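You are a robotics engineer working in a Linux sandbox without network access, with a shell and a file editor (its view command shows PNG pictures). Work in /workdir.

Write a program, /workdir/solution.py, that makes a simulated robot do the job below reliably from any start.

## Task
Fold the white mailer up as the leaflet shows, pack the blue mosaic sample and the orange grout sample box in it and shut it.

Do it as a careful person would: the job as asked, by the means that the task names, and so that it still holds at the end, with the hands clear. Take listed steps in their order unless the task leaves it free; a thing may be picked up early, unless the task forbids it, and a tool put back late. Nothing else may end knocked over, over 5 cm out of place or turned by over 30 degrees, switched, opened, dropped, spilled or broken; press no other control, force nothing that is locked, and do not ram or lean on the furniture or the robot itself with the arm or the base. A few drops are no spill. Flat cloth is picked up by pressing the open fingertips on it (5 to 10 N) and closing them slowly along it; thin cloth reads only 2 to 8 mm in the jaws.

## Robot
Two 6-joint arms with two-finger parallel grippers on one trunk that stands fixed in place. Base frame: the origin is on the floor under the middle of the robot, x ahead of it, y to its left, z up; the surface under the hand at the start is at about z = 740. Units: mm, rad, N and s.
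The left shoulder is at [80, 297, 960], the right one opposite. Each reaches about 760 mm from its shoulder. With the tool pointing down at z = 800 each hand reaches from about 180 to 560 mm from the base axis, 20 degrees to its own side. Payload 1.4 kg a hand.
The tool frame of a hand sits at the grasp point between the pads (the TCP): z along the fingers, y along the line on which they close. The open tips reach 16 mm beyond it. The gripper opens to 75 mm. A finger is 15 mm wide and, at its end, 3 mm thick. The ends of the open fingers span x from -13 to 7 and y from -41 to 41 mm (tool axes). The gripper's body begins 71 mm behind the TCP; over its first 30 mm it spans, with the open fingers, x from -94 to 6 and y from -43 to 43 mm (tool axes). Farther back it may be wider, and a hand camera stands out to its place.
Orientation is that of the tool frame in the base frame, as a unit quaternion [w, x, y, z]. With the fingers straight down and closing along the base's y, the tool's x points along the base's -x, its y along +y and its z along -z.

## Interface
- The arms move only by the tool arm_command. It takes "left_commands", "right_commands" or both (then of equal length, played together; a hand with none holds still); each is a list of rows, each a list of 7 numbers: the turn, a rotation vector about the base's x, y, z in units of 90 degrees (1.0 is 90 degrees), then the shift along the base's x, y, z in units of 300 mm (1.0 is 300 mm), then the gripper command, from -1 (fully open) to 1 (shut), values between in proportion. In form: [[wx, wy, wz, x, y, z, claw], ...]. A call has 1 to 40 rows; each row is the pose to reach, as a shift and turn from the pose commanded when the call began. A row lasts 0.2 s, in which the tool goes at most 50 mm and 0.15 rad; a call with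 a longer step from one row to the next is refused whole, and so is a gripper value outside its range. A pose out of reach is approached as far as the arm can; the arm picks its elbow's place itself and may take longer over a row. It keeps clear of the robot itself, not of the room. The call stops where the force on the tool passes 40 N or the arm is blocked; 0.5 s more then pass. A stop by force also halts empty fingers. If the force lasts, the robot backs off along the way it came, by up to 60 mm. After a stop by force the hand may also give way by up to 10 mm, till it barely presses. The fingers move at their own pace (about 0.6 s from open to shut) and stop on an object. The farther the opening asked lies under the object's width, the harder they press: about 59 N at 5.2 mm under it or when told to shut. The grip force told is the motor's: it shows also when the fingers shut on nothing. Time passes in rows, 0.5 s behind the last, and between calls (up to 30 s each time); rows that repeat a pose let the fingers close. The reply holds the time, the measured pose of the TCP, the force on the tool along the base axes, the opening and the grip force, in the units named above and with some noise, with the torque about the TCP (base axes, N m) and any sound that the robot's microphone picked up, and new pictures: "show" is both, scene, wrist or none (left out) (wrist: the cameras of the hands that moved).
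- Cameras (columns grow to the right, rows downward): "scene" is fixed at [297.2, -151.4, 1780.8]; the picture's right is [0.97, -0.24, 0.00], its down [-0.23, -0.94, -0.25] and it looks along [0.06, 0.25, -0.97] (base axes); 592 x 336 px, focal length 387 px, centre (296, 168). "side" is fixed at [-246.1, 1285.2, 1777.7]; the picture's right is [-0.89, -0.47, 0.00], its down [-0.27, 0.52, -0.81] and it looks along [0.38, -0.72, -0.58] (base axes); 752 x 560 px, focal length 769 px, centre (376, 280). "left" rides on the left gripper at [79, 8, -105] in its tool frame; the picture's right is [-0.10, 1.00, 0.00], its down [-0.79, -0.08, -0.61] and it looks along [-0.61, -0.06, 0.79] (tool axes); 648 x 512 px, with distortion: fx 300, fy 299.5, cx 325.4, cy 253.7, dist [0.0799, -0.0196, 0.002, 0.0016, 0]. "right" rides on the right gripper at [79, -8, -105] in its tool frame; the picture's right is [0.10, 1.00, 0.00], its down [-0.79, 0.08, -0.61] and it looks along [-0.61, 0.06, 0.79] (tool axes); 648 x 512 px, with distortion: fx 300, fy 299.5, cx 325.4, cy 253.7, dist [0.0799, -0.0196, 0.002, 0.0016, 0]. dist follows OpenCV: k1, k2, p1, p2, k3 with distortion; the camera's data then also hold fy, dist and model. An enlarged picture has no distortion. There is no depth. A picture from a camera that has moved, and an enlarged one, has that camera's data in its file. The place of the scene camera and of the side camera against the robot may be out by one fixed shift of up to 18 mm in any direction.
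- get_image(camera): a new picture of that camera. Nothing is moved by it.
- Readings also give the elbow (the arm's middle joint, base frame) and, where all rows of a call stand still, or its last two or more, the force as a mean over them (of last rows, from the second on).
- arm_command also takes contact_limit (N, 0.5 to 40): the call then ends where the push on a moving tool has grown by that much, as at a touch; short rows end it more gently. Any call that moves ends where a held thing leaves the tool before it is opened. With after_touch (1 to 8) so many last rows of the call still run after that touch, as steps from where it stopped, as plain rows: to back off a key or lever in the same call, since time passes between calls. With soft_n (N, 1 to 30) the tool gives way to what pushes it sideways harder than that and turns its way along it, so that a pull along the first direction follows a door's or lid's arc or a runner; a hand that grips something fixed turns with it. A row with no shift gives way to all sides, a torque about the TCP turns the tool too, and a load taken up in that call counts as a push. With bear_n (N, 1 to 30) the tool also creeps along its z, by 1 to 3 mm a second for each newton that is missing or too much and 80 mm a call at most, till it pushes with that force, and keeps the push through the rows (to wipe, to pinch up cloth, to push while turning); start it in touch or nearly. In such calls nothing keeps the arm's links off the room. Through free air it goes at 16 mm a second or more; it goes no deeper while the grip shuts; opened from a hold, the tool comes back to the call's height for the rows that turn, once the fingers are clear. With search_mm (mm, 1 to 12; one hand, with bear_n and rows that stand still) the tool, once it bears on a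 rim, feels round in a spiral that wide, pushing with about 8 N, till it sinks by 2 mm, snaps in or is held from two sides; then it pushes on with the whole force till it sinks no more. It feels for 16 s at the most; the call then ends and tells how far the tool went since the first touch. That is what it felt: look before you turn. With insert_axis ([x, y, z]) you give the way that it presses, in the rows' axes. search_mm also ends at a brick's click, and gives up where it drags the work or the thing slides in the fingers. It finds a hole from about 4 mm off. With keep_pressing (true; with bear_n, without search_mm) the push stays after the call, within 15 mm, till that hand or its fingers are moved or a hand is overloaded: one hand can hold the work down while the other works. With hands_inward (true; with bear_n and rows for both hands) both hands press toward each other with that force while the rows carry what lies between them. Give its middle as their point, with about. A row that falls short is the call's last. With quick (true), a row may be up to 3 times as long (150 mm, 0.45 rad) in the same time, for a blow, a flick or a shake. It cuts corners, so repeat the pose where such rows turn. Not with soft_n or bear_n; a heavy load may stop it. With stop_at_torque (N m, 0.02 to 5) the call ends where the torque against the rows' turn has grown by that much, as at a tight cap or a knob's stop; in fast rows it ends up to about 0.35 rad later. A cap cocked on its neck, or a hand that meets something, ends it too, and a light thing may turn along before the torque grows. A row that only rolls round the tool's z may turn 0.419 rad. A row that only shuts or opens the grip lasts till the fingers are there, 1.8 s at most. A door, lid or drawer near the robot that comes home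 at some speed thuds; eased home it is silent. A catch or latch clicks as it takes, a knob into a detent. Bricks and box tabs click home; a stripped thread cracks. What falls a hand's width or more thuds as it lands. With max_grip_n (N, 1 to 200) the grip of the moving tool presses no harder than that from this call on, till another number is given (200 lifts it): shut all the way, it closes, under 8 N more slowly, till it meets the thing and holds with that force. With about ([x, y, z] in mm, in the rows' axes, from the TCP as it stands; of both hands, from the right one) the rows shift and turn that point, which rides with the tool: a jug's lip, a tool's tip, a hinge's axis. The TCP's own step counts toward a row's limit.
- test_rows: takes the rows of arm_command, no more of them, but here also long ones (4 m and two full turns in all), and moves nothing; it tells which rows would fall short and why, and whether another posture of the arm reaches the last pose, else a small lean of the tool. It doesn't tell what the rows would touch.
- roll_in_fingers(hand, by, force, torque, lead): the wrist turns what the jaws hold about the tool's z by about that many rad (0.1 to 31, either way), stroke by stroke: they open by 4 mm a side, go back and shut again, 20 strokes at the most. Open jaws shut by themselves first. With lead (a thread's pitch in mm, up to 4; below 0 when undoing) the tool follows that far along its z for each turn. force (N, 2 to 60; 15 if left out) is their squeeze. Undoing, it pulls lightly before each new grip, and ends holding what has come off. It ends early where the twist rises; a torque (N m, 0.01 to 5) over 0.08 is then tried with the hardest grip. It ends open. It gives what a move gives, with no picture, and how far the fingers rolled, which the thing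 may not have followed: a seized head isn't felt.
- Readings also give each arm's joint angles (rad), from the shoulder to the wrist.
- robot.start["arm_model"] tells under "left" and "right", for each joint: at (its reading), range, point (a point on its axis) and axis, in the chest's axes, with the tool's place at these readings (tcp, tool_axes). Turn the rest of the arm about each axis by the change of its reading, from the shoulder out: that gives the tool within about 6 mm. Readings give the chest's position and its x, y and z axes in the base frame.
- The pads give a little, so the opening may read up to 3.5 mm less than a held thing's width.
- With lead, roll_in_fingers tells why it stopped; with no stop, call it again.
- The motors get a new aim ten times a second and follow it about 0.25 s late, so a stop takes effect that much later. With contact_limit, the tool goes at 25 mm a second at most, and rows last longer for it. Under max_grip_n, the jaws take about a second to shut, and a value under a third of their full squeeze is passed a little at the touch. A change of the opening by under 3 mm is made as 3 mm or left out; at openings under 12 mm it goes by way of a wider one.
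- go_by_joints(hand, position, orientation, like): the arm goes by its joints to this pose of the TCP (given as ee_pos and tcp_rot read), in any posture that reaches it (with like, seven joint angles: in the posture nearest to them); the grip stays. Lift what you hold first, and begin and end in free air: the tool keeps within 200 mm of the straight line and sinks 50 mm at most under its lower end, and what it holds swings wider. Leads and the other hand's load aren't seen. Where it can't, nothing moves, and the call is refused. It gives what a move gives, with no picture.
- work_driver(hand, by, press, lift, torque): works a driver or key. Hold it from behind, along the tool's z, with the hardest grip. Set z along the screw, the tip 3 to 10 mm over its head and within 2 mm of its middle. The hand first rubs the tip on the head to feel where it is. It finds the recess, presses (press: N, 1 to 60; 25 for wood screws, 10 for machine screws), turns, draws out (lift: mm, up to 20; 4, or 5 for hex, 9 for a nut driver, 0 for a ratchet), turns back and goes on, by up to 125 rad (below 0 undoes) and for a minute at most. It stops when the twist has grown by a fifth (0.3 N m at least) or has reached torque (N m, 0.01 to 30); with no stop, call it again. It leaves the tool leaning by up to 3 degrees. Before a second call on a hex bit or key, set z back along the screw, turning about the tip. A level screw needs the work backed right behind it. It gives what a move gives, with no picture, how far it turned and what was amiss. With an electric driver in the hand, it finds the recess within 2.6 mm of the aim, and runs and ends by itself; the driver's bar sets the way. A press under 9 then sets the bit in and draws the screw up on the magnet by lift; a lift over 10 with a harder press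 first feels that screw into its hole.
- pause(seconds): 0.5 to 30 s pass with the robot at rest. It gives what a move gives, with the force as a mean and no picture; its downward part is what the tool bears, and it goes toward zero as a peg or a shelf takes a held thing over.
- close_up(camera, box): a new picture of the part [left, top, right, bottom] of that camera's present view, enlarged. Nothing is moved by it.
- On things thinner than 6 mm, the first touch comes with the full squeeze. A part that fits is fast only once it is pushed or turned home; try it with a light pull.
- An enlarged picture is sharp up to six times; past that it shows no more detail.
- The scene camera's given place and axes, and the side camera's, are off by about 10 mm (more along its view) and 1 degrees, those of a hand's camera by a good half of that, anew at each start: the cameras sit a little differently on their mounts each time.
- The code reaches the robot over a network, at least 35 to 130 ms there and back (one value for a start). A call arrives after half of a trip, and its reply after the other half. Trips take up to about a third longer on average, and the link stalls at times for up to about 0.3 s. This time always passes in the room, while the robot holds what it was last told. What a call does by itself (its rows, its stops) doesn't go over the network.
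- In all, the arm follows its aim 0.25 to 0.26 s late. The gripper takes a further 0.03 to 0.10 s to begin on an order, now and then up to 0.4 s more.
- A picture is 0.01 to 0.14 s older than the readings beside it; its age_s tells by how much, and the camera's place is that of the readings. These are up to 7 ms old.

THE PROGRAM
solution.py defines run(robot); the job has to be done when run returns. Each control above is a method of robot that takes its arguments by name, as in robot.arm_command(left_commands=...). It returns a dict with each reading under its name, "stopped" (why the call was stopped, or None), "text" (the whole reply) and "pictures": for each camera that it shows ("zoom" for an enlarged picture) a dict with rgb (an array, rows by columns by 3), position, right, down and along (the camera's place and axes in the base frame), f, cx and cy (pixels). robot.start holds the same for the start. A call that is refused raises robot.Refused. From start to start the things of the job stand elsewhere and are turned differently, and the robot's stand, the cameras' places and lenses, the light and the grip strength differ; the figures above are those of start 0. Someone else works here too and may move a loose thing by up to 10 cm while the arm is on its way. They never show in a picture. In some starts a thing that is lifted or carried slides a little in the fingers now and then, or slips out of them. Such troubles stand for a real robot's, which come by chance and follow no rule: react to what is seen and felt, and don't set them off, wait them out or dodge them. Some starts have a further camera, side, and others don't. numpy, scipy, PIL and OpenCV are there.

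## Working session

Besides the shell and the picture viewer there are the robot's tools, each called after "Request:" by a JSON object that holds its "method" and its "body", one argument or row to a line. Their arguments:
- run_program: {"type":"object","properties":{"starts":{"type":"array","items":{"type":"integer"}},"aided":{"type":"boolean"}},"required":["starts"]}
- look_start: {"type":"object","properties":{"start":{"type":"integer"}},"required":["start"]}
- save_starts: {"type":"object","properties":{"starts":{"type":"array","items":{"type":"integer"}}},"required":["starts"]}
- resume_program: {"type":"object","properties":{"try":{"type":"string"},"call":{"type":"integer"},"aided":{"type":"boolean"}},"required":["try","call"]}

Start 0 reads:
t: 0.0
left_ee_pos: [296.6, 258.4, 952.2]
left_tcp_rot: [0.001, 0.001, 1.0, -0.005]
left_ft_force: [-0.6, 0.6, 0.2]
left_torque: [-0.01, -0.01, 0.0]
left_finger_gap: 74.9
left_grip_force: 0.0
left_joint angles: [0.141, 0.047, 0.0, 1.887, 1.204, 1.562, 0.141]
left_elbow: [91.9, 294.9, 1224.1]
right_ee_pos: [299.7, -402.0, 977.5]
right_tcp_rot: [-0.003, 0.001, 1.0, -0.004]
right_ft_force: [-0.4, 0.0, 0.3]
right_torque: [0.04, -0.04, 0.03]
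right_finger_gap: 74.9
right_grip_force: 0.1
right_joint angles: [-0.34, 0.113, 0.0, 1.717, 1.314, 1.581, -0.339]
right_elbow: [107.2, -317.1, 1222.0]
chest position: [-0.1, 0.1, 959.9]
chest axes: [[1.0, -0.0004, 0.0], [0.0004, 1.0, 0.0], [0.0, 0.0, 1.0]]
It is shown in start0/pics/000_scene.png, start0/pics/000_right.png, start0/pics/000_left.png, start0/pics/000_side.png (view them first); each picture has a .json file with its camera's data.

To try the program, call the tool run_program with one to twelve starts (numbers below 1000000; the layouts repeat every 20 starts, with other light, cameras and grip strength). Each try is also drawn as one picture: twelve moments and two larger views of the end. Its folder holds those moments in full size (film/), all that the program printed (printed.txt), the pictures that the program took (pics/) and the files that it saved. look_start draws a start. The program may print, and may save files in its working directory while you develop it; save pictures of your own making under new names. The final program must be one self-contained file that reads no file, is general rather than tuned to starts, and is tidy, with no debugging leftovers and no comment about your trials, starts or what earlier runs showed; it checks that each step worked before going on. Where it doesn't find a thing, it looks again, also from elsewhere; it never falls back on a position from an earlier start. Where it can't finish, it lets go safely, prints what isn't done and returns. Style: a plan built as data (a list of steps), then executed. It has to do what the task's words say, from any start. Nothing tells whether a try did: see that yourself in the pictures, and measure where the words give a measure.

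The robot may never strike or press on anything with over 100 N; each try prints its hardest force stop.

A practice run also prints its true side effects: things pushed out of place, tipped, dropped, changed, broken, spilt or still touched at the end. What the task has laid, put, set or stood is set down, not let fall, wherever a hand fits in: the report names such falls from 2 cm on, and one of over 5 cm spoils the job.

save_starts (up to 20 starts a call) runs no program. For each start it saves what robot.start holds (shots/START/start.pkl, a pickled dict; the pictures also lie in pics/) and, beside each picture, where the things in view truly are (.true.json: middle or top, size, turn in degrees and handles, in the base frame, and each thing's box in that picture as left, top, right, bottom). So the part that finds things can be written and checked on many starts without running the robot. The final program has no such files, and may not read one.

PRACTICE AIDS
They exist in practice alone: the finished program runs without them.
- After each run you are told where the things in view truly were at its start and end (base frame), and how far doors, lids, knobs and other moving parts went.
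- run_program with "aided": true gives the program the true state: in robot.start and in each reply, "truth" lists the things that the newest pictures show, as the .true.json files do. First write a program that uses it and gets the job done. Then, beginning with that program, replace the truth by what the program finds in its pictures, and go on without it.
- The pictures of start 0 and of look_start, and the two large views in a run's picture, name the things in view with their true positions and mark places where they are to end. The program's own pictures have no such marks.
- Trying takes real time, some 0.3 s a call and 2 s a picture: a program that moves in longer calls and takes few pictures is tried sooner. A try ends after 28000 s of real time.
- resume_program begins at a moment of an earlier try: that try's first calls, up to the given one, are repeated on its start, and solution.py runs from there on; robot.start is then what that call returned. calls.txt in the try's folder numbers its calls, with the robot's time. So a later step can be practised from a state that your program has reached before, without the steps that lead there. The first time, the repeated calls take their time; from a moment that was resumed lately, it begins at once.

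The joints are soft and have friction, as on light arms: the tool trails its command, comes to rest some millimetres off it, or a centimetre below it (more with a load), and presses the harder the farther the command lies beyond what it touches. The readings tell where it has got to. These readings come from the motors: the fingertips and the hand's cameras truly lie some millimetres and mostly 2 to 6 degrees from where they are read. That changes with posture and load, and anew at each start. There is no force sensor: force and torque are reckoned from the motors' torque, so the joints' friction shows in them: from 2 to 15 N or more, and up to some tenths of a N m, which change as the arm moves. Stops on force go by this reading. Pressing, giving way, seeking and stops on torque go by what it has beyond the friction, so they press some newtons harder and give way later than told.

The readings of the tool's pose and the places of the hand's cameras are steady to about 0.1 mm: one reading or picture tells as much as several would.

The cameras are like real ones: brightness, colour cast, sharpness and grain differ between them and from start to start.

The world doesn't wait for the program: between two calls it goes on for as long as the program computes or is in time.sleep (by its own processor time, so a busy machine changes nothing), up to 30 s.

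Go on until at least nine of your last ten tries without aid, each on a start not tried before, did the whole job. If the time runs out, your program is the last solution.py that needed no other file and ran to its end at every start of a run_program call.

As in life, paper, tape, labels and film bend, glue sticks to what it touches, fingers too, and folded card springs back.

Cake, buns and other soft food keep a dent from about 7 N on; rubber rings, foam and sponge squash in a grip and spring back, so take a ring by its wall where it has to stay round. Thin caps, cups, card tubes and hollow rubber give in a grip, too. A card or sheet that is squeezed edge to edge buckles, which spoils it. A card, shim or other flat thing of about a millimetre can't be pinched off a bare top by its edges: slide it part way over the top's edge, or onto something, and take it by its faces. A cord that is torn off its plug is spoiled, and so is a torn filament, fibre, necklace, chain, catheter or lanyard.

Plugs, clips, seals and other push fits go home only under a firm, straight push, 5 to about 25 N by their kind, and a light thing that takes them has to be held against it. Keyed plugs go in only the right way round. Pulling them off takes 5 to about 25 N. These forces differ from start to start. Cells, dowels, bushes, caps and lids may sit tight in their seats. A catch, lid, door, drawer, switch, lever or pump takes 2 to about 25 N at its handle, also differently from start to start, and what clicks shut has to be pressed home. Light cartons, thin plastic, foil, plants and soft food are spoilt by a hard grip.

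```bash
cd /workdir; ls -laR . | head -50; cat start0/pics/*.json; nproc; free -g; python3 -c "import sys, cv2, scipy, numpy; print(sys.version, cv2.__version__, scipy.__version__, numpy.__version__)"; pip list 2>/dev/null
```

```text
.:
total 16
drwxr-xr-x  4 agent agent 4096 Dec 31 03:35 .
drwxr-xr-x 22 root  root  4096 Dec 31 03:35 ..
drwxr-xr-x  2 agent agent 4096 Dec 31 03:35 pics
drwxr-xr-x  3 agent agent 4096 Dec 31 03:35 start0

./pics:
total 8
drwxr-xr-x 2 agent agent 4096 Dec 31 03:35 .
drwxr-xr-x 4 agent agent 4096 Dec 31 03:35 ..

./start0:
total 12
drwxr-xr-x 3 agent agent 4096 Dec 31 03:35 .
drwxr-xr-x 4 agent agent 4096 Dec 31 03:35 ..
drwxr-xr-x 2 agent agent 4096 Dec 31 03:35 pics

./start0/pics:
total 1768
drwxr-xr-x 2 agent agent   4096 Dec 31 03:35 .
drwxr-xr-x 3 agent agent   4096 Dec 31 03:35 ..
-rw-r--r-- 1 agent agent    270 Jan  1  1970 000_left.json
-rw-r--r-- 1 agent agent 429543 Jan  1  1970 000_left.png
-rw-r--r-- 1 agent agent    275 Jan  1  1970 000_right.json
-rw-r--r-- 1 agent agent 375085 Jan  1  1970 000_right.png
-rw-r--r-- 1 agent agent    194 Jan  1  1970 000_scene.json
-rw-r--r-- 1 agent agent 312436 Jan  1  1970 000_scene.png
-rw-r--r-- 1 agent agent    198 Jan  1  1970 000_side.json
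-rw-r--r-- 1 agent agent 663337 Jan  1  1970 000_side.png
{"position": [217.1, 268.5, 1057.4], "right": [0.0989, 0.995, -0.009], "down": [0.7868, -0.0727, 0.613], "along": [0.6093, -0.0677, -0.79], "f": 300.0, "cx": 325.4, "cy": 253.7, "fy": 299.5, "dist": [0.0799, -0.0196, 0.002, 0.0016, 0], "model": "radial", "age_s": 0.049}{"position": [220.3, -408.1, 1082.9], "right": [-0.0958, 0.9953, -0.0086], "down": [0.7909, 0.0813, 0.6064], "along": [0.6043, 0.0513, -0.7951], "f": 300.0, "cx": 325.4, "cy": 253.7, "fy": 299.5, "dist": [0.0799, -0.0196, 0.002, 0.0016, 0], "model": "radial", "age_s": 0.035}{"position": [297.2, -151.4, 1780.8], "right": [0.971, -0.2391, 0.0], "down": [-0.2312, -0.939, -0.2547], "along": [0.0609, 0.2473, -0.967], "f": 386.9, "cx": 296.0, "cy": 168.0, "age_s": 0.037}{"position": [-246.1, 1285.2, 1777.7], "right": [-0.8852, -0.4652, 0.0], "down": [-0.2709, 0.5155, -0.813], "along": [0.3782, -0.7196, -0.5823], "f": 769.3, "cx": 376.0, "cy": 280.0, "age_s": 0.031}2
               total        used        free      shared  buff/cache   available
Mem:               3           0           3           0           0           3
Swap:              0           0           0
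3.13.15 (main, Aug  5 2026, 12:25:43) [GCC 15.3.0] 4.12.0 1.16.1 2.3.5
```

View /workdir/start0/pics/000_scene.png

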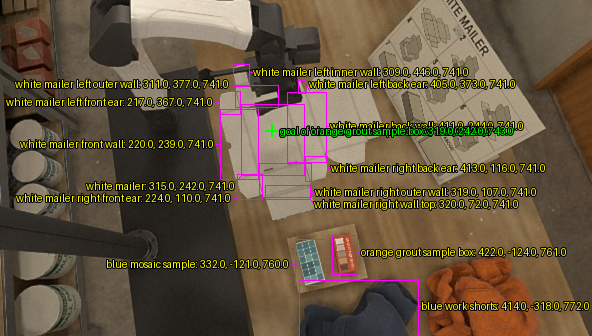

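View /workdir/start0/pics/000_side.png

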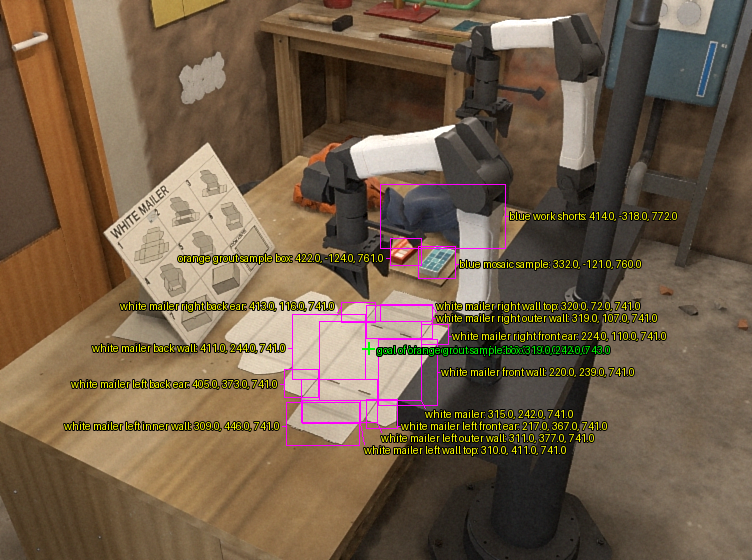

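View /workdir/start0/pics/000_left.png

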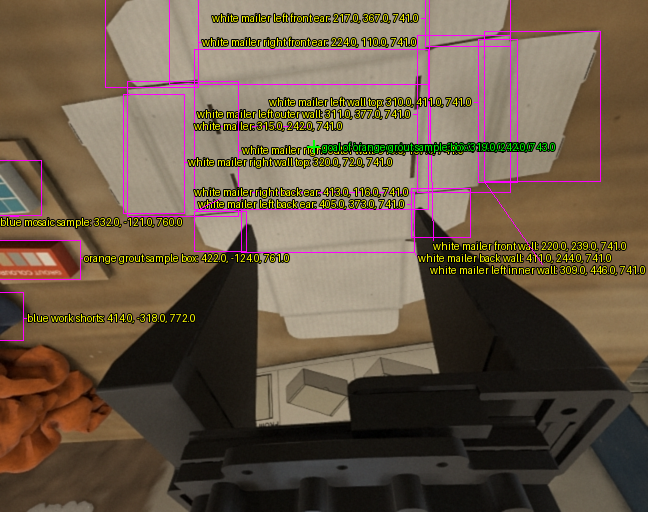

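View /workdir/start0/pics/000_right.png

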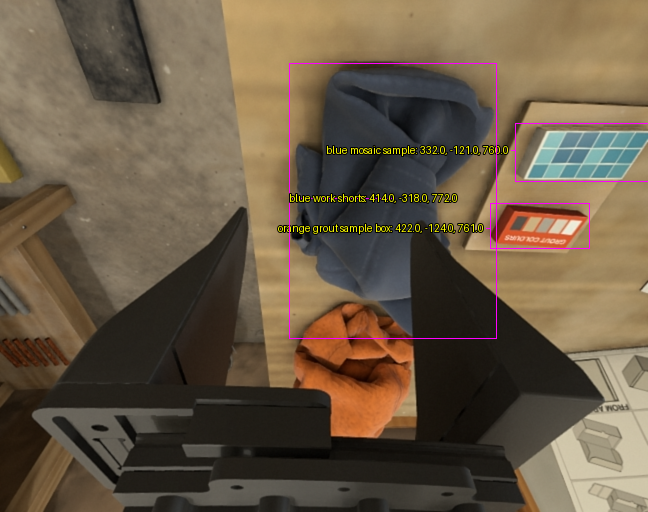

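Request:
{"method": "save_starts", "body": {
  "starts": [0,1,2,3,4,5,6,7,8,9,10,11,12,13,14,15,16,17,18,19]
}}

```text
shots/0: start.pkl, pics/000_scene.true.json, pics/000_right.true.json, pics/000_left.true.json, pics/000_side.true.json
shots/1: start.pkl, pics/000_scene.true.json, pics/000_right.true.json, pics/000_left.true.json, pics/000_side.true.json
shots/2: start.pkl, pics/000_scene.true.json, pics/000_right.true.json, pics/000_left.true.json, pics/000_side.true.json
shots/3: start.pkl, pics/000_scene.true.json, pics/000_right.true.json, pics/000_left.true.json, pics/000_side.true.json
shots/4: start.pkl, pics/000_scene.true.json, pics/000_right.true.json, pics/000_left.true.json, pics/000_side.true.json
shots/5: start.pkl, pics/000_scene.true.json, pics/000_right.true.json, pics/000_left.true.json, pics/000_side.true.json
shots/6: start.pkl, pics/000_scene.true.json, pics/000_right.true.json, pics/000_left.true.json, pics/000_side.true.json
shots/7: start.pkl, pics/000_scene.true.json, pics/000_right.true.json, pics/000_left.true.json, pics/000_side.true.json
shots/8: start.pkl, pics/000_scene.true.json, pics/000_right.true.json, pics/000_left.true.json, pics/000_side.true.json
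shots/9: start.pkl, pics/000_scene.true.json, pics/000_right.true.json, pics/000_left.true.json, pics/000_side.true.json
shots/10: start.pkl, pics/000_scene.true.json, pics/000_right.true.json, pics/000_left.true.json, pics/000_side.true.json
shots/11: start.pkl, pics/000_scene.true.json, pics/000_right.true.json, pics/000_left.true.json, pics/000_side.true.json
shots/12: start.pkl, pics/000_scene.true.json, pics/000_right.true.json, pics/000_left.true.json, pics/000_side.true.json
shots/13: start.pkl, pics/000_scene.true.json, pics/000_right.true.json, pics/000_left.true.json, pics/000_side.true.json
shots/14: start.pkl, pics/000_scene.true.json, pics/000_right.true.json, pics/000_left.true.json, pics/000_side.true.json
shots/15: start.pkl, pics/000_scene.true.json, pics/000_right.true.json, pics/000_left.true.json, pics/000_side.true.json
shots/16: start.pkl, pics/000_scene.true.json, pics/000_right.true.json, pics/000_left.true.json, pics/000_side.true.json
shots/17: start.pkl, pics/000_scene.true.json, pics/000_right.true.json, pics/000_left.true.json, pics/000_side.true.json
shots/18: start.pkl, pics/000_scene.true.json, pics/000_right.true.json, pics/000_left.true.json, pics/000_side.true.json
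shots/19: start.pkl, pics/000_scene.true.json, pics/000_right.true.json, pics/000_left.true.json, pics/000_side.true.json
```

```bash
cd /workdir; ls -R shots | head -40; cat shots/0/pics/*scene.true.json; python3 -c "
import pickle
d=pickle.load(open('shots/0/start.pkl','rb'))
for k,v in d.items():
    if k=='pictures':
        for c,p in v.items(): print(c,{a:(b if a!='rgb' else b.shape) for a,b in p.items()})
    else: print(k,':',v)
"
```

```text
shots:
0
1
10
11
12
13
14
15
16
17
18
19
2
3
4
5
6
7
8
9

shots/0:
pics
start.pkl

shots/0/pics:
000_left.json
000_left.png
000_left.true.json
000_right.json
000_right.png
000_right.true.json
000_scene.json
000_scene.png
000_scene.true.json
000_side.json
000_side.png
000_side.true.json

{"time_s": 0.0, "things": [{"name": "white mailer", "centre": [315.0, 242.0, 741.0], "size": [206.0, 128.0, 3.0], "yaw": -88.0, "tilt": 0, "foot_top_z": [740.0, 743.0], "box": [241, 104, 304, 175]}, {"name": "blue mosaic sample", "centre": [332.0, -121.0, 760.0], "size": [105.0, 50.0, 17.0], "yaw": -90.0, "tilt": 0, "foot_top_z": [752.0, 769.0], "box": [295, 239, 325, 285]}, {"name": "white mailer inside", "top": [319.0, 242.0, 743.0], "size": [162.0, 101.0], "yaw": -88.0}, {"name": "orange grout sample box", "centre": [422.0, -124.0, 761.0], "size": [90.0, 46.0, 18.0], "yaw": -95.0, "tilt": 0, "foot_top_z": [752.0, 770.0], "box": [332, 235, 357, 274]}, {"name": "white mailer front wall", "centre": [220.0, 239.0, 741.0], "moves": "turns", "axis": [-0.03, 1.0, 0.0], "pivot": [251.0, 240.0, 741.0], "now": 0.0, "shut_open": [90.0, 0.0], "box": [220, 109, 258, 179]}, {"name": "white mailer back wall", "centre": [411.0, 244.0, 741.0], "moves": "turns", "axis": [0.03, -1.0, 0.0], "pivot": [379.0, 243.0, 741.0], "now": -0.0, "shut_open": [90.0, 0.0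], "box": [287, 92, 326, 162]}, {"name": "white mailer left outer wall", "centre": [311.0, 377.0, 741.0], "moves": "turns", "axis": [1.0, 0.03, 0.0], "pivot": [312.0, 345.0, 741.0], "now": 0.0, "shut_open": [90.0, 0.0], "box": [235, 85, 278, 107]}, {"name": "blue work shorts", "centre": [414.0, -318.0, 772.0], "corners": [[262.0, -386.0, 783.0], [508.0, -375.0, 755.0], [534.0, -220.0, 750.0], [289.0, -229.0, 757.0]], "top_z": 835.0, "own_corners": [[454.0, -270.0, 741.0], [344.0, -290.0, 741.0], [327.0, -267.0, 766.0], [457.0, -227.0, 745.0]], "lies_open": 0.2, "neck": [329.0, -310.0, 785.0], "box": [299, 280, 418, 336]}, {"name": "white mailer left front ear", "centre": [217.0, 367.0, 741.0], "handles": [[220.0, 391.0, 741.0]], "moves": "turns", "axis": [1.0, 0.03, 0.0], "pivot": [216.0, 339.0, 741.0], "now": -0.0, "shut_open": [90.0, 0.0], "box": [219, 91, 240, 114]}, {"name": "white mailer left wall top", "centre": [310.0, 411.0, 741.0], "moves": "turns", "axis": [1.0, 0.03, 0.0], "pivot": [310.0, 408.0, 741.0], "now": 0.0, "shut_open": [90.0, 0.0]}, {"name": "white mailer right outer wall", "centre": [319.0, 107.0, 741.0], "moves": "turns", "axis": [-1.0, -0.03, 0.0], "pivot": [318.0, 138.0, 741.0], "now": 0.0, "shut_open": [90.0, 0.0], "box": [259, 163, 311, 197]}, {"name": "white mailer left back ear", "centre": [405.0, 373.0, 741.0], "handles": [[401.0, 396.0, 741.0]], "moves": "turns", "axis": [1.0, 0.03, 0.0], "pivot": [408.0, 344.0, 741.0], "now": 0.0, "shut_open": [90.0, 0.0], "box": [298, 80, 305, 93]}, {"name": "white mailer right front ear", "centre": [224.0, 110.0, 741.0], "handles": [[229.0, 87.0, 741.0]], "moves": "turns", "axis": [-1.0, -0.03, 0.0], "pivot": [222.0, 139.0, 741.0], "now": -0.0, "shut_open": [90.0, 0.0], "box": [237, 174, 262, 199]}, {"name":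 "white mailer right back ear", "centre": [413.0, 116.0, 741.0], "handles": [[410.0, 92.0, 741.0]], "moves": "turns", "axis": [-1.0, -0.03, 0.0], "pivot": [414.0, 145.0, 741.0], "now": 0.0, "shut_open": [90.0, 0.0], "box": [305, 156, 327, 181]}, {"name": "white mailer left inner wall", "centre": [309.0, 446.0, 741.0], "handles": [[308.0, 469.0, 741.0]], "moves": "turns", "axis": [1.0, 0.03, 0.0], "pivot": [310.0, 415.0, 741.0], "now": 0.0, "shut_open": [90.0, 0.0], "box": [233, 64, 249, 86]}, {"name": "white mailer right wall top", "centre": [320.0, 72.0, 741.0], "moves": "turns", "axis": [-1.0, -0.03, 0.0], "pivot": [320.0, 75.0, 741.0], "now": 0.0, "shut_open": [90.0, 0.0], "box": [265, 185, 310, 199]}]}stopped : None
text : t: 0.0
left_ee_pos: [296.6, 258.4, 952.2]
left_tcp_rot: [0.001, 0.001, 1.0, -0.005]
left_ft_force: [-0.6, 0.6, 0.2]
left_torque: [-0.01, -0.01, 0.0]
left_finger_gap: 74.9
left_grip_force: 0.0
left_joint angles: [0.141, 0.047, 0.0, 1.887, 1.204, 1.562, 0.141]
left_elbow: [91.9, 294.9, 1224.1]
right_ee_pos: [299.7, -402.0, 977.5]
right_tcp_rot: [-0.003, 0.001, 1.0, -0.004]
right_ft_force: [-0.4, 0.0, 0.3]
right_torque: [0.04, -0.04, 0.03]
right_finger_gap: 74.9
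right_grip_force: 0.1
right_joint angles: [-0.34, 0.113, 0.0, 1.717, 1.314, 1.581, -0.339]
right_elbow: [107.2, -317.1, 1222.0]
chest position: [-0.1, 0.1, 959.9]
chest axes: [[1.0, -0.0004, 0.0], [0.0004, 1.0, 0.0], [0.0, 0.0, 1.0]]
t : 0.0
left_ee_pos : [296.6, 258.4, 952.2]
left_tcp_rot : [0.001, 0.001, 1.0, -0.005]
left_ft_force : [-0.6, 0.6, 0.2]
left_torque : [-0.01, -0.01, 0.0]
left_finger_gap : 74.9
left_grip_force : 0.0
left_joint angles : [0.141, 0.047, 0.0, 1.887, 1.204, 1.562, 0.141]
left_elbow : [91.9, 294.9, 1224.1]
right_ee_pos : [299.7, -402.0, 977.5]
right_tcp_rot : [-0.003, 0.001, 1.0, -0.004]
right_ft_force : [-0.4, 0.0, 0.3]
right_torque : [0.04, -0.04, 0.03]
right_finger_gap : 74.9
right_grip_force : 0.1
right_joint angles : [-0.34, 0.113, 0.0, 1.717, 1.314, 1.581, -0.339]
right_elbow : [107.2, -317.1, 1222.0]
chest position : [-0.1, 0.1, 959.9]
chest axes : [[1.0, -0.0004, 0.0], [0.0004, 1.0, 0.0], [0.0, 0.0, 1.0]]
scene {'position': array([ 297.2, -151.4, 1780.8]), 'right': array([ 0.971 , -0.2391,  0.    ]), 'down': array([-0.2312, -0.939 , -0.2547]), 'along': array([ 0.0609,  0.2473, -0.967 ]), 'f': 386.9, 'cx': 296.0, 'cy': 168.0, 'age_s': 0.037, 'rgb': (336, 592, 3)}
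right {'position': array([ 220.3, -408.1, 1082.9]), 'right': array([-0.0958,  0.9953, -0.0086]), 'down': array([0.7909, 0.0813, 0.6064]), 'along': array([ 0.6043,  0.0513, -0.7951]), 'f': 300.0, 'cx': 325.4, 'cy': 253.7, 'fy': 299.5, 'dist': array([ 0.0799, -0.0196,  0.002 ,  0.0016,  0.    ]), 'model': 'radial', 'age_s': 0.035, 'rgb': (512, 648, 3)}
left {'position': array([ 217.1,  268.5, 1057.4]), 'right': array([ 0.0989,  0.995 , -0.009 ]), 'down': array([ 0.7868, -0.0727,  0.613 ]), 'along': array([ 0.6093, -0.0677, -0.79  ]), 'f': 300.0, 'cx': 325.4, 'cy': 253.7, 'fy': 299.5, 'dist': array([ 0.0799, -0.0196,  0.002 ,  0.0016,  0.    ]), 'model': 'radial', 'age_s': 0.049, 'rgb': (512, 648, 3)}
side {'position': array([-246.1, 1285.2, 1777.7]), 'right': array([-0.8852, -0.4652,  0.    ]), 'down': array([-0.2709,  0.5155, -0.813 ]), 'along': array([ 0.3782, -0.7196, -0.5823]), 'f': 769.3, 'cx': 376.0, 'cy': 280.0, 'age_s': 0.031, 'rgb': (560, 752, 3)}
arm_model : {'left': {'at': [0.14207, 0.04765, 0.0, 1.88722, 1.20428, 1.56224, 0.1405], 'range': [[-2.58309, 3.01942], [-1.53589, 2.05949], [0.0, 0.0], [0.03491, 3.05433], [-1.53589, 1.53589], [0.03491, 3.10669], [-2.05949, 2.05949]], 'point': [[60.0, 300.0, -40.9], [79.8, 297.1, 0.0], [79.8, 297.1, 0.0], [92.3, 295.4, 263.7], [340.0, 259.9, 232.5], [379.3, 254.3, 158.6], [340.3, 259.6, 123.2]], 'axis': [[0.0, 0.0, -1.0], [0.1415, 0.9899, 0.0], [0.0, 0.0, 0.0], [0.1415, 0.9899, 0.0], [0.1415, 0.9899, 0.0], [0.9899, -0.1415, 0.0024], [-0.0011, 0.0089, 1.0]], 'slides': [False, False, False, False, False, False, False], 'tcp': [296.4, 258.5, -7.8], 'tool_axes': [[-1.0, 0.0015, -0.0012], [0.0015, 1.0, -0.0089], [0.0011, -0.0089, -1.0]]}, 'right': {'at': [-0.33982, 0.1131, 0.0, 1.71653, 1.31406, 1.58109, -0.3379], 'range': [[-2.58309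, 3.01942], [-1.53589, 2.05949], [0.0, 0.0], [0.03491, 3.05433], [-1.53589, 1.53589], [0.03491, 3.10669], [-2.05949, 2.05949]], 'point': [[60.0, -300.0, -40.9], [78.9, -306.6, 0.0], [78.9, -306.6, 0.0], [107.0, -316.6, 262.3], [344.7, -400.6, 257.6], [381.8, -413.8, 183.5], [344.4, -400.9, 148.3]], 'axis': [[0.0, 0.0, 1.0], [0.3334, 0.9428, 0.0], [0.0, 0.0, 0.0], [0.3334, 0.9428, 0.0], [0.3334, 0.9428, 0.0], [-0.9428, 0.3334, 0.0021], [-0.0054, -0.009, -0.9999]], 'slides': [False, False, False, False, False, False, False], 'tcp': [299.7, -402.0, 17.5], 'tool_axes': [[-1.0, 0.002, 0.0054], [0.0019, 1.0, -0.009], [-0.0054, -0.009, -0.9999]]}}
```

```bash
cd /workdir; cat > summ.py <<'E'
import json,glob,pickle
for s in range(20):
    T={}
    for f in glob.glob(f'shots/{s}/pics/*.true.json'):
        for t in json.load(open(f))['things']: T[t['name']]=t
    d=pickle.load(open(f'shots/{s}/start.pkl','rb'))
    print(s,list(d['pictures']),d['left_ee_pos'],d['right_ee_pos'],d['chest position'])
    for n,t in T.items():
        if 'moves' in t or 'inside' in n: continue
        print('    ',n,t.get('centre'),t.get('size'),t.get('yaw'),t.get('foot_top_z'))
E
python3 summ.py
python3 - <<'E'
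import json,glob
T={}
for f in glob.glob(f'/workdir/shots/0/pics/*.true.json'):
    for t in json.load(open(f))['things']: T[t['name']]=t
for n,t in T.items(): 
    t.pop('box',0); print(t)
E
```

```text
0 ['scene', 'right', 'left', 'side'] [296.6, 258.4, 952.2] [299.7, -402.0, 977.5] [-0.1, 0.1, 959.9]
     white mailer [315.0, 242.0, 741.0] [206.0, 128.0, 3.0] -88.0 [740.0, 743.0]
     blue mosaic sample [332.0, -121.0, 760.0] [105.0, 50.0, 17.0] -90.0 [752.0, 769.0]
     orange grout sample box [422.0, -124.0, 761.0] [90.0, 46.0, 18.0] -95.0 [752.0, 770.0]
     blue work shorts [414.0, -318.0, 772.0] None None None
1 ['scene', 'right', 'left', 'side'] [367.2, 460.8, 952.1] [297.3, -257.9, 1019.6] [-0.1, -0.0, 960.0]
     white mailer [276.0, 66.0, 741.0] [206.0, 128.0, 3.0] -107.0 [740.0, 743.0]
     blue mosaic sample [261.0, -256.0, 760.0] [105.0, 50.0, 17.0] -86.0 [752.0, 769.0]
     orange grout sample box [351.0, -252.0, 761.0] [90.0, 46.0, 18.0] -91.0 [752.0, 770.0]
     sample board [306.0, -254.0, 746.0] [140.0, 180.0, 12.0] -88.0 [740.0, 752.0]
     blue work shorts [414.0, -468.0, 772.0] None None None
2 ['scene', 'right', 'left', 'side'] [297.0, 257.4, 1026.8] [273.4, -15.8, 954.5] [0.1, -0.1, 960.1]
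     white mailer [301.0, 284.0, 741.0] [206.0, 128.0, 3.0] -82.0 [740.0, 743.0]
     blue mosaic sample [230.0, -182.0, 760.0] [105.0, 50.0, 17.0] -85.0 [752.0, 769.0]
     orange grout sample box [319.0, -177.0, 761.0] [90.0, 46.0, 18.0] -90.0 [752.0, 770.0]
     sample board [274.0, -180.0, 746.0] [140.0, 180.0, 12.0] -87.0 [740.0, 752.0]
3 ['scene', 'right', 'left', 'side'] [349.4, 181.5, 953.2] [333.7, -514.2, 952.7] [-0.2, -0.2, 960.0]
     white mailer [397.0, 145.0, 741.0] [206.0, 128.0, 3.0] -91.0 [740.0, 743.0]
     blue mosaic sample [439.0, -185.0, 760.0] [105.0, 50.0, 17.0] -83.0 [752.0, 769.0]
     orange grout sample box [528.0, -176.0, 761.0] [90.0, 46.0, 18.0] -88.0 [752.0, 770.0]
     blue work shorts [514.0, -368.0, 772.0] None None None
4 ['scene', 'right', 'left', 'side'] [317.3, 237.1, 1009.7] [273.4, -18.9, 953.3] [-0.0, -0.0, 960.2]
     white mailer [266.0, 249.0, 741.0] [206.0, 128.0, 3.0] -121.0 [740.0, 743.0]
     blue mosaic sample [247.0, -142.0, 760.0] [105.0, 50.0, 17.0] -82.0 [752.0, 769.0]
     orange grout sample box [336.0, -133.0, 761.0] [90.0, 46.0, 18.0] -87.0 [752.0, 770.0]
     sample board [291.0, -138.0, 746.0] [140.0, 180.0, 12.0] -84.0 [740.0, 752.0]
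5 ['scene', 'right', 'left', 'side'] [317.7, 235.4, 1027.2] [289.3, -427.0, 952.2] [-0.1, 0.1, 960.1]
     white mailer [371.0, 194.0, 741.0] [206.0, 128.0, 3.0] -67.0 [740.0, 743.0]
     blue mosaic sample [399.0, -114.0, 760.0] [105.0, 50.0, 17.0] -97.0 [752.0, 769.0]
     orange grout sample box [487.0, -128.0, 761.0] [90.0, 46.0, 18.0] -102.0 [752.0, 770.0]
     blue work shorts [464.0, -318.0, 772.0] None None None
6 ['scene', 'right', 'left', 'side'] [313.0, 119.0, 952.9] [337.1, -511.4, 954.3] [0.1, 0.1, 959.9]
     white mailer [389.0, 150.0, 741.0] [206.0, 128.0, 3.0] -96.0 [740.0, 743.0]
     blue mosaic sample [403.0, -182.0, 760.0] [105.0, 50.0, 17.0] -83.0 [752.0, 769.0]
     orange grout sample box [493.0, -174.0, 761.0] [90.0, 46.0, 18.0] -88.0 [752.0, 770.0]
     blue work shorts [514.0, -368.0, 772.0] None None None
7 ['scene', 'right', 'left', 'side'] [328.9, 291.9, 1022.2] [301.3, -399.4, 950.9] [-0.0, 0.2, 960.1]
     white mailer [251.0, 242.0, 741.0] [206.0, 128.0, 3.0] -83.0 [740.0, 743.0]
     blue mosaic sample [348.0, -136.0, 760.0] [105.0, 50.0, 17.0] -85.0 [752.0, 769.0]
     orange grout sample box [438.0, -131.0, 761.0] [90.0, 46.0, 18.0] -90.0 [752.0, 770.0]
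     blue work shorts [414.0, -318.0, 772.0] None None None
8 ['scene', 'right', 'left', 'side'] [262.5, 81.4, 1006.8] [278.4, -574.0, 953.3] [0.0, -0.0, 960.0]
     white mailer [324.0, 68.0, 741.0] [206.0, 128.0, 3.0] -110.0 [740.0, 743.0]
     blue mosaic sample [354.0, -271.0, 760.0] [105.0, 50.0, 17.0] -98.0 [752.0, 769.0]
     orange grout sample box [442.0, -286.0, 761.0] [90.0, 46.0, 18.0] -103.0 [752.0, 770.0]
     blue work shorts [464.0, -468.0, 772.0] None None None
9 ['scene', 'right', 'left', 'side'] [263.3, 77.5, 991.3] [334.2, -208.6, 990.5] [0.0, 0.2, 960.0]
     white mailer [342.0, 97.0, 741.0] [206.0, 128.0, 3.0] -71.0 [740.0, 743.0]
     blue mosaic sample [369.0, -217.0, 760.0] [105.0, 50.0, 17.0] -94.0 [752.0, 769.0]
     orange grout sample box [459.0, -226.0, 761.0] [90.0, 46.0, 18.0] -99.0 [752.0, 770.0]
     sample board [414.0, -222.0, 746.0] [140.0, 180.0, 12.0] -96.0 [740.0, 752.0]
10 ['scene', 'right', 'left', 'side'] [255.9, 474.4, 1013.9] [272.6, -454.9, 952.2] [0.1, -0.1, 960.0]
     white mailer [465.0, 157.0, 741.0] [206.0, 128.0, 3.0] -61.0 [740.0, 743.0]
     blue mosaic sample [429.0, -174.0, 760.0] [105.0, 50.0, 17.0] -90.0 [752.0, 769.0]
     orange grout sample box [519.0, -177.0, 761.0] [90.0, 46.0, 18.0] -95.0 [752.0, 770.0]
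     blue work shorts [564.0, -368.0, 772.0] None None None
     sample board [474.0, -176.0, 746.0] [140.0, 180.0, 12.0] -92.0 [740.0, 752.0]
11 ['scene', 'right', 'left', 'side'] [359.1, 164.1, 953.7] [271.6, -450.1, 1002.4] [0.2, 0.0, 960.0]
     white mailer [405.0, 163.0, 741.0] [206.0, 128.0, 3.0] -104.0 [740.0, 743.0]
     blue mosaic sample [350.0, -187.0, 760.0] [105.0, 50.0, 17.0] -86.0 [752.0, 769.0]
     orange grout sample box [440.0, -184.0, 761.0] [90.0, 46.0, 18.0] -91.0 [752.0, 770.0]
12 ['scene', 'right', 'left', 'side'] [324.2, 225.5, 991.0] [285.7, -425.1, 995.3] [-0.0, -0.1, 959.9]
     white mailer [446.0, 212.0, 741.0] [206.0, 128.0, 3.0] -95.0 [740.0, 743.0]
     blue mosaic sample [388.0, -138.0, 760.0] [105.0, 50.0, 17.0] -77.0 [752.0, 769.0]
     orange grout sample box [477.0, -121.0, 761.0] [90.0, 46.0, 18.0] -82.0 [752.0, 770.0]
     blue work shorts [514.0, -318.0, 772.0] None None None
13 ['scene', 'right', 'left', 'side'] [313.9, 239.1, 1013.0] [286.1, -427.0, 951.0] [0.0, -0.1, 960.0]
     white mailer [264.0, 191.0, 741.0] [206.0, 128.0, 3.0] -72.0 [740.0, 743.0]
     blue mosaic sample [299.0, -178.0, 760.0] [105.0, 50.0, 17.0] -70.0 [752.0, 769.0]
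     orange grout sample box [384.0, -149.0, 761.0] [90.0, 46.0, 18.0] -75.0 [752.0, 770.0]
     blue work shorts [364.0, -368.0, 772.0] None None None
14 ['scene', 'right', 'left', 'side'] [294.4, 157.4, 1015.7] [314.1, -114.6, 994.9] [0.0, 0.2, 959.9]
     white mailer [304.0, 182.0, 741.0] [206.0, 128.0, 3.0] -85.0 [740.0, 743.0]
     blue mosaic sample [355.0, -173.0, 760.0] [105.0, 50.0, 17.0] -93.0 [752.0, 769.0]
     orange grout sample box [445.0, -180.0, 761.0] [90.0, 46.0, 18.0] -98.0 [752.0, 770.0]
     sample board [400.0, -177.0, 746.0] [140.0, 180.0, 12.0] -95.0 [740.0, 752.0]
15 ['scene', 'right', 'left', 'side'] [255.8, 92.7, 1012.4] [285.2, -173.1, 990.1] [0.2, 0.0, 960.1]
     white mailer [312.0, 68.0, 741.0] [206.0, 128.0, 3.0] -103.0 [740.0, 743.0]
     blue mosaic sample [464.0, -223.0, 760.0] [105.0, 50.0, 17.0] 78.0 [752.0, 769.0]
     orange grout sample box [376.0, -202.0, 761.0] [90.0, 46.0, 18.0] 73.0 [752.0, 770.0]
     sample board [420.0, -212.0, 746.0] [140.0, 180.0, 12.0] 76.0 [740.0, 752.0]
16 ['scene', 'right', 'left', 'side'] [316.1, 112.1, 953.3] [308.1, -131.0, 1004.4] [0.0, -0.1, 959.9]
     white mailer [376.0, 143.0, 741.0] [206.0, 128.0, 3.0] -67.0 [740.0, 743.0]
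     blue mosaic sample [381.0, -189.0, 760.0] [105.0, 50.0, 17.0] -85.0 [752.0, 769.0]
     orange grout sample box [471.0, -185.0, 761.0] [90.0, 46.0, 18.0] -90.0 [752.0, 770.0]
     sample board [426.0, -187.0, 746.0] [140.0, 180.0, 12.0] -87.0 [740.0, 752.0]
17 ['scene', 'right', 'left', 'side'] [287.2, 171.1, 1003.7] [270.8, -37.8, 954.5] [-0.1, -0.1, 960.0]
     white mailer [296.0, 219.0, 741.0] [206.0, 128.0, 3.0] -84.0 [740.0, 743.0]
     blue mosaic sample [244.0, -138.0, 760.0] [105.0, 50.0, 17.0] 162.0 [752.0, 769.0]
     orange grout sample box [213.0, -222.0, 761.0] [90.0, 46.0, 18.0] 157.0 [752.0, 770.0]
     sample board [228.0, -180.0, 746.0] [140.0, 180.0, 12.0] 160.0 [740.0, 752.0]
18 ['scene', 'right', 'left', 'side'] [259.7, 88.3, 1017.4] [368.6, -239.1, 953.0] [0.0, 0.1, 960.0]
     white mailer [309.0, 86.0, 741.0] [206.0, 128.0, 3.0] -120.0 [740.0, 743.0]
     blue mosaic sample [268.0, -221.0, 760.0] [105.0, 50.0, 17.0] -90.0 [752.0, 769.0]
     orange grout sample box [358.0, -224.0, 761.0] [90.0, 46.0, 18.0] -95.0 [752.0, 770.0]
     sample board [313.0, -222.0, 746.0] [140.0, 180.0, 12.0] -92.0 [740.0, 752.0]
     blue work shorts [414.0, -418.0, 772.0] None None None
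19 ['scene', 'right', 'left', 'side'] [322.7, 227.5, 952.4] [281.7, -433.3, 952.0] [-0.0, -0.0, 960.1]
     white mailer [346.0, 182.0, 741.0] [206.0, 128.0, 3.0] -97.0 [740.0, 743.0]
     blue mosaic sample [400.0, -155.0, 760.0] [105.0, 50.0, 17.0] 89.0 [752.0, 769.0]
     orange grout sample box [310.0, -150.0, 761.0] [90.0, 46.0, 18.0] 84.0 [752.0, 770.0]
     blue work shorts [464.0, -368.0, 772.0] None None None
{'name': 'white mailer', 'centre': [315.0, 242.0, 741.0], 'size': [206.0, 128.0, 3.0], 'yaw': -88.0, 'tilt': 0, 'foot_top_z': [740.0, 743.0]}
{'name': 'blue mosaic sample', 'centre': [332.0, -121.0, 760.0], 'size': [105.0, 50.0, 17.0], 'yaw': -90.0, 'tilt': 0, 'foot_top_z': [752.0, 769.0]}
{'name': 'white mailer inside', 'top': [319.0, 242.0, 743.0], 'size': [162.0, 101.0], 'yaw': -88.0}
{'name': 'orange grout sample box', 'centre': [422.0, -124.0, 761.0], 'size': [90.0, 46.0, 18.0], 'yaw': -95.0, 'tilt': 0, 'foot_top_z': [752.0, 770.0]}
{'name': 'white mailer front wall', 'centre': [220.0, 239.0, 741.0], 'moves': 'turns', 'axis': [-0.03, 1.0, 0.0], 'pivot': [251.0, 240.0, 741.0], 'now': 0.0, 'shut_open': [90.0, 0.0]}
{'name': 'white mailer back wall', 'centre': [411.0, 244.0, 741.0], 'moves': 'turns', 'axis': [0.03, -1.0, 0.0], 'pivot': [379.0, 243.0, 741.0], 'now': -0.0, 'shut_open': [90.0, 0.0]}
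{'name': 'white mailer left outer wall', 'centre': [311.0, 377.0, 741.0], 'moves': 'turns', 'axis': [1.0, 0.03, 0.0], 'pivot': [312.0, 345.0, 741.0], 'now': 0.0, 'shut_open': [90.0, 0.0]}
{'name': 'blue work shorts', 'centre': [414.0, -318.0, 772.0], 'corners': [[262.0, -386.0, 783.0], [508.0, -375.0, 755.0], [534.0, -220.0, 750.0], [289.0, -229.0, 757.0]], 'top_z': 835.0, 'own_corners': [[454.0, -270.0, 741.0], [344.0, -290.0, 741.0], [327.0, -267.0, 766.0], [457.0, -227.0, 745.0]], 'lies_open': 0.2, 'neck': [329.0, -310.0, 785.0]}
{'name': 'white mailer left front ear', 'centre': [217.0, 367.0, 741.0], 'handles': [[220.0, 391.0, 741.0]], 'moves': 'turns', 'axis': [1.0, 0.03, 0.0], 'pivot': [216.0, 339.0, 741.0], 'now': -0.0, 'shut_open': [90.0, 0.0]}
{'name': 'white mailer left wall top', 'centre': [310.0, 411.0, 741.0], 'moves': 'turns', 'axis': [1.0, 0.03, 0.0], 'pivot': [310.0, 408.0, 741.0], 'now': 0.0, 'shut_open': [90.0, 0.0]}
{'name': 'white mailer right outer wall', 'centre': [319.0, 107.0, 741.0], 'moves': 'turns', 'axis': [-1.0, -0.03, 0.0], 'pivot': [318.0, 138.0, 741.0], 'now': 0.0, 'shut_open': [90.0, 0.0]}
{'name': 'white mailer left back ear', 'centre': [405.0, 373.0, 741.0], 'handles': [[401.0, 396.0, 741.0]], 'moves': 'turns', 'axis': [1.0, 0.03, 0.0], 'pivot': [408.0, 344.0, 741.0], 'now': 0.0, 'shut_open': [90.0, 0.0]}
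{'name': 'white mailer right front ear', 'centre': [224.0, 110.0, 741.0], 'handles': [[229.0, 87.0, 741.0]], 'moves': 'turns', 'axis': [-1.0, -0.03, 0.0], 'pivot': [222.0, 139.0, 741.0], 'now': -0.0, 'shut_open': [90.0, 0.0]}
{'name': 'white mailer right back ear', 'centre': [413.0, 116.0, 741.0], 'handles': [[410.0, 92.0, 741.0]], 'moves': 'turns', 'axis': [-1.0, -0.03, 0.0], 'pivot': [414.0, 145.0, 741.0], 'now': 0.0, 'shut_open': [90.0, 0.0]}
{'name': 'white mailer left inner wall', 'centre': [309.0, 446.0, 741.0], 'handles': [[308.0, 469.0, 741.0]], 'moves': 'turns', 'axis': [1.0, 0.03, 0.0], 'pivot': [310.0, 415.0, 741.0], 'now': 0.0, 'shut_open': [90.0, 0.0]}
{'name': 'white mailer right wall top', 'centre': [320.0, 72.0, 741.0], 'moves': 'turns', 'axis': [-1.0, -0.03, 0.0], 'pivot': [320.0, 75.0, 741.0], 'now': 0.0, 'shut_open': [90.0, 0.0]}
```

```bash
cd /workdir; python3 - <<'E'
from PIL import Image
ims=[Image.open(f'shots/{s}/pics/000_scene.png') for s in range(20)]
print([i.size for i in ims])
for k in range(2):
    W=Image.new('RGB',(592*3,336*4))
    for i,im in enumerate(ims[k*12:k*12+12]): W.paste(im,((i%3)*592,(i//3)*336))
    W.save(f'/tmp/m{k}.png')
E
```

```text
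[(592, 336), (592, 336), (592, 336), (592, 336), (592, 336), (592, 336), (592, 336), (592, 336), (592, 336), (592, 336), (592, 336), (592, 336), (592, 336), (592, 336), (592, 336), (592, 336), (592, 336), (592, 336), (592, 336), (592, 336)]
```

View /tmp/m0.png

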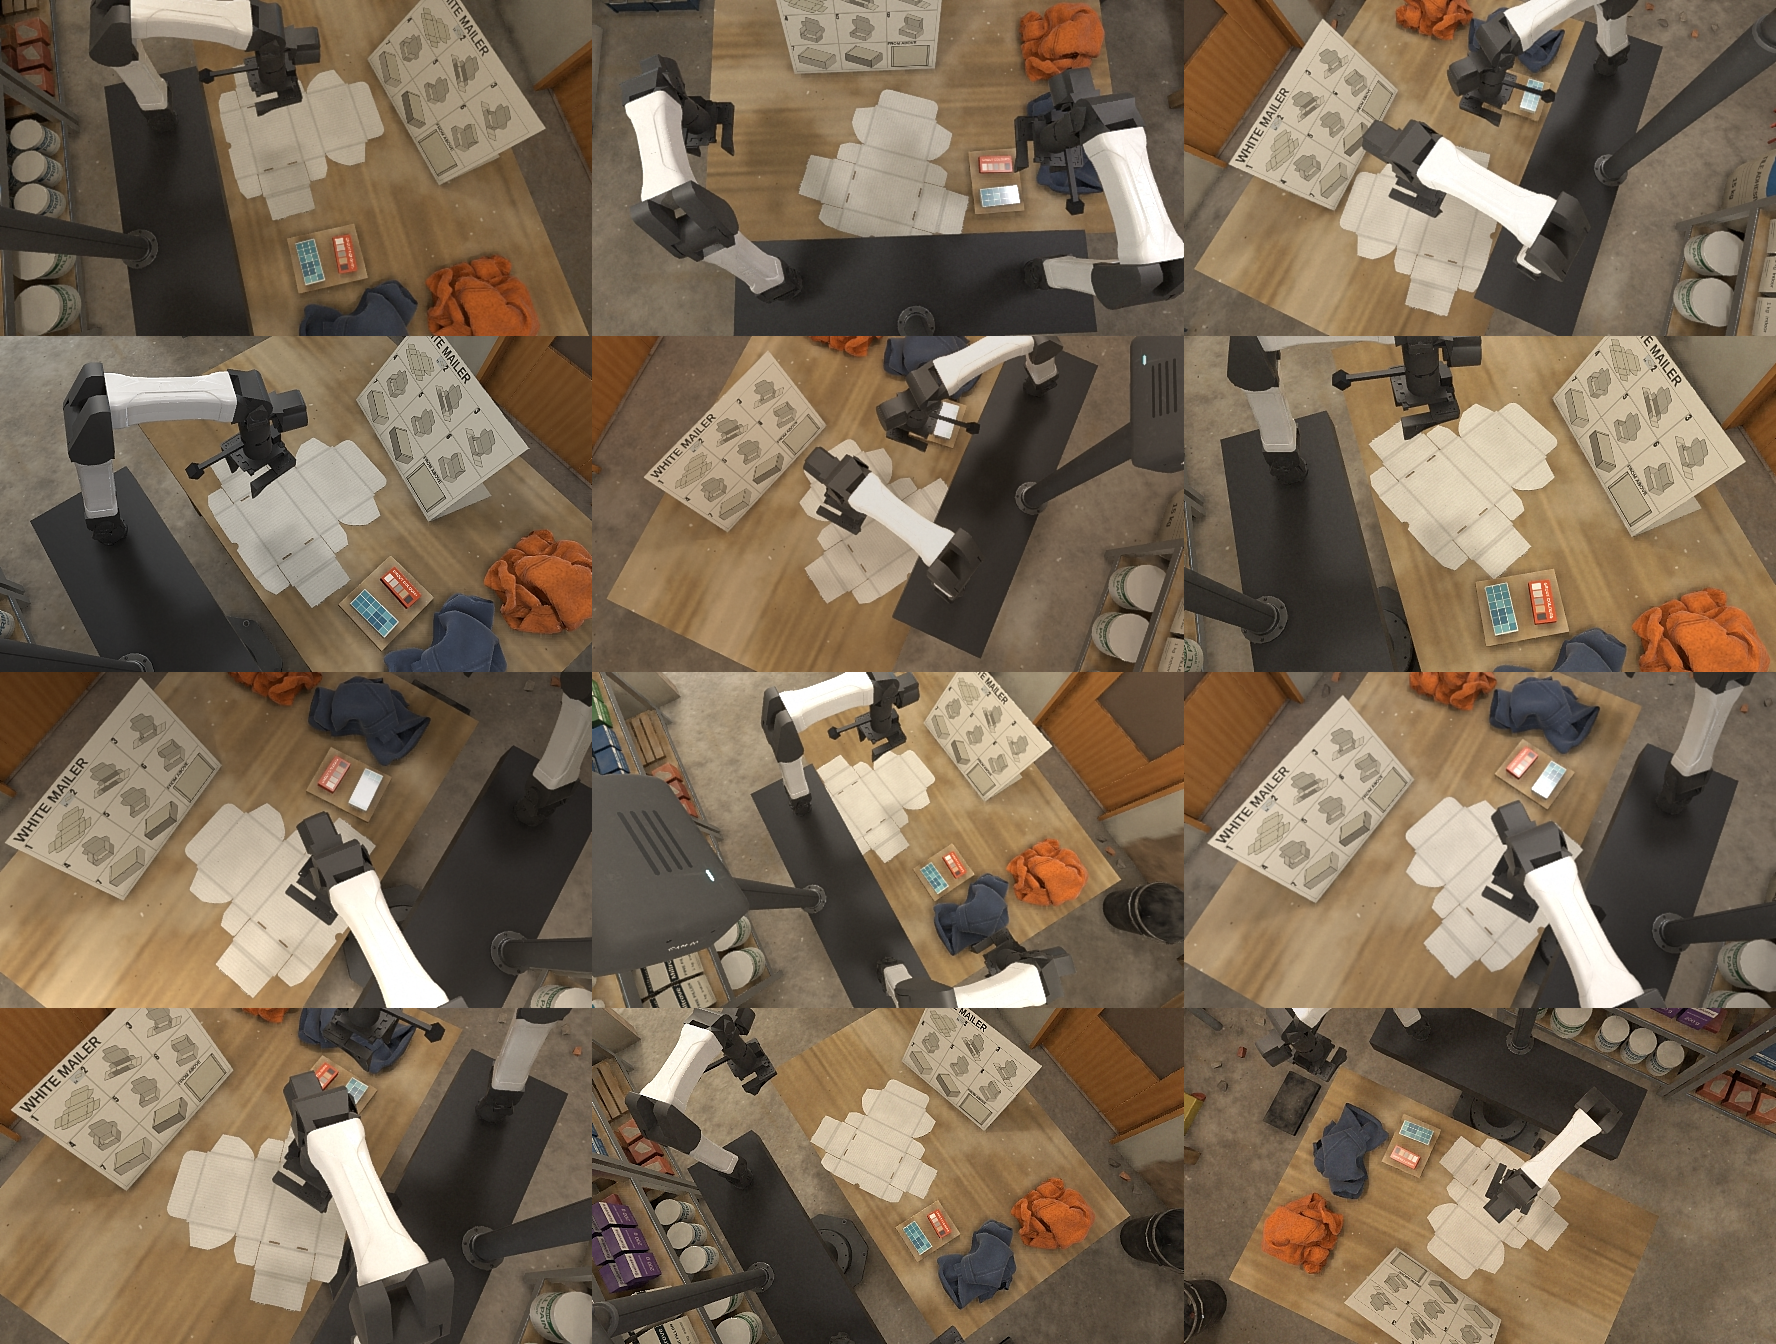

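```bash
cd /workdir; cat > solution.py <<'E'
import numpy as np
def run(robot):
    r=robot.close_up(camera='side',box=[95,135,285,345]); print(r['text'])
    print({k:(v if k!='rgb' else v.shape) for k,v in r['pictures']['zoom'].items()})
    r=robot.close_up(camera='scene',box=[360,0,560,190])
    rows=[[0,0,0,0,0.1*i*0.8,0.02*i,-1] for i in range(1,11)]
    r=robot.arm_command(left_commands=rows,show='both'); print(r['text'])
    r=robot.close_up(camera='scene',box=[205,45,400,230])
    r=robot.close_up(camera='side',box=[220,270,480,460])
    r=robot.close_up(camera='side',box=[100,170,200,270])
    r=robot.close_up(camera='side',box=[170,140,270,240])
    r=robot.close_up(camera='side',box=[130,240,230,340])
    r=robot.close_up(camera='side',box=[185,200,285,300])
    for t in r.get('truth',[]): print(t)
    print(r.keys())
E
```

```text
(no output)
```

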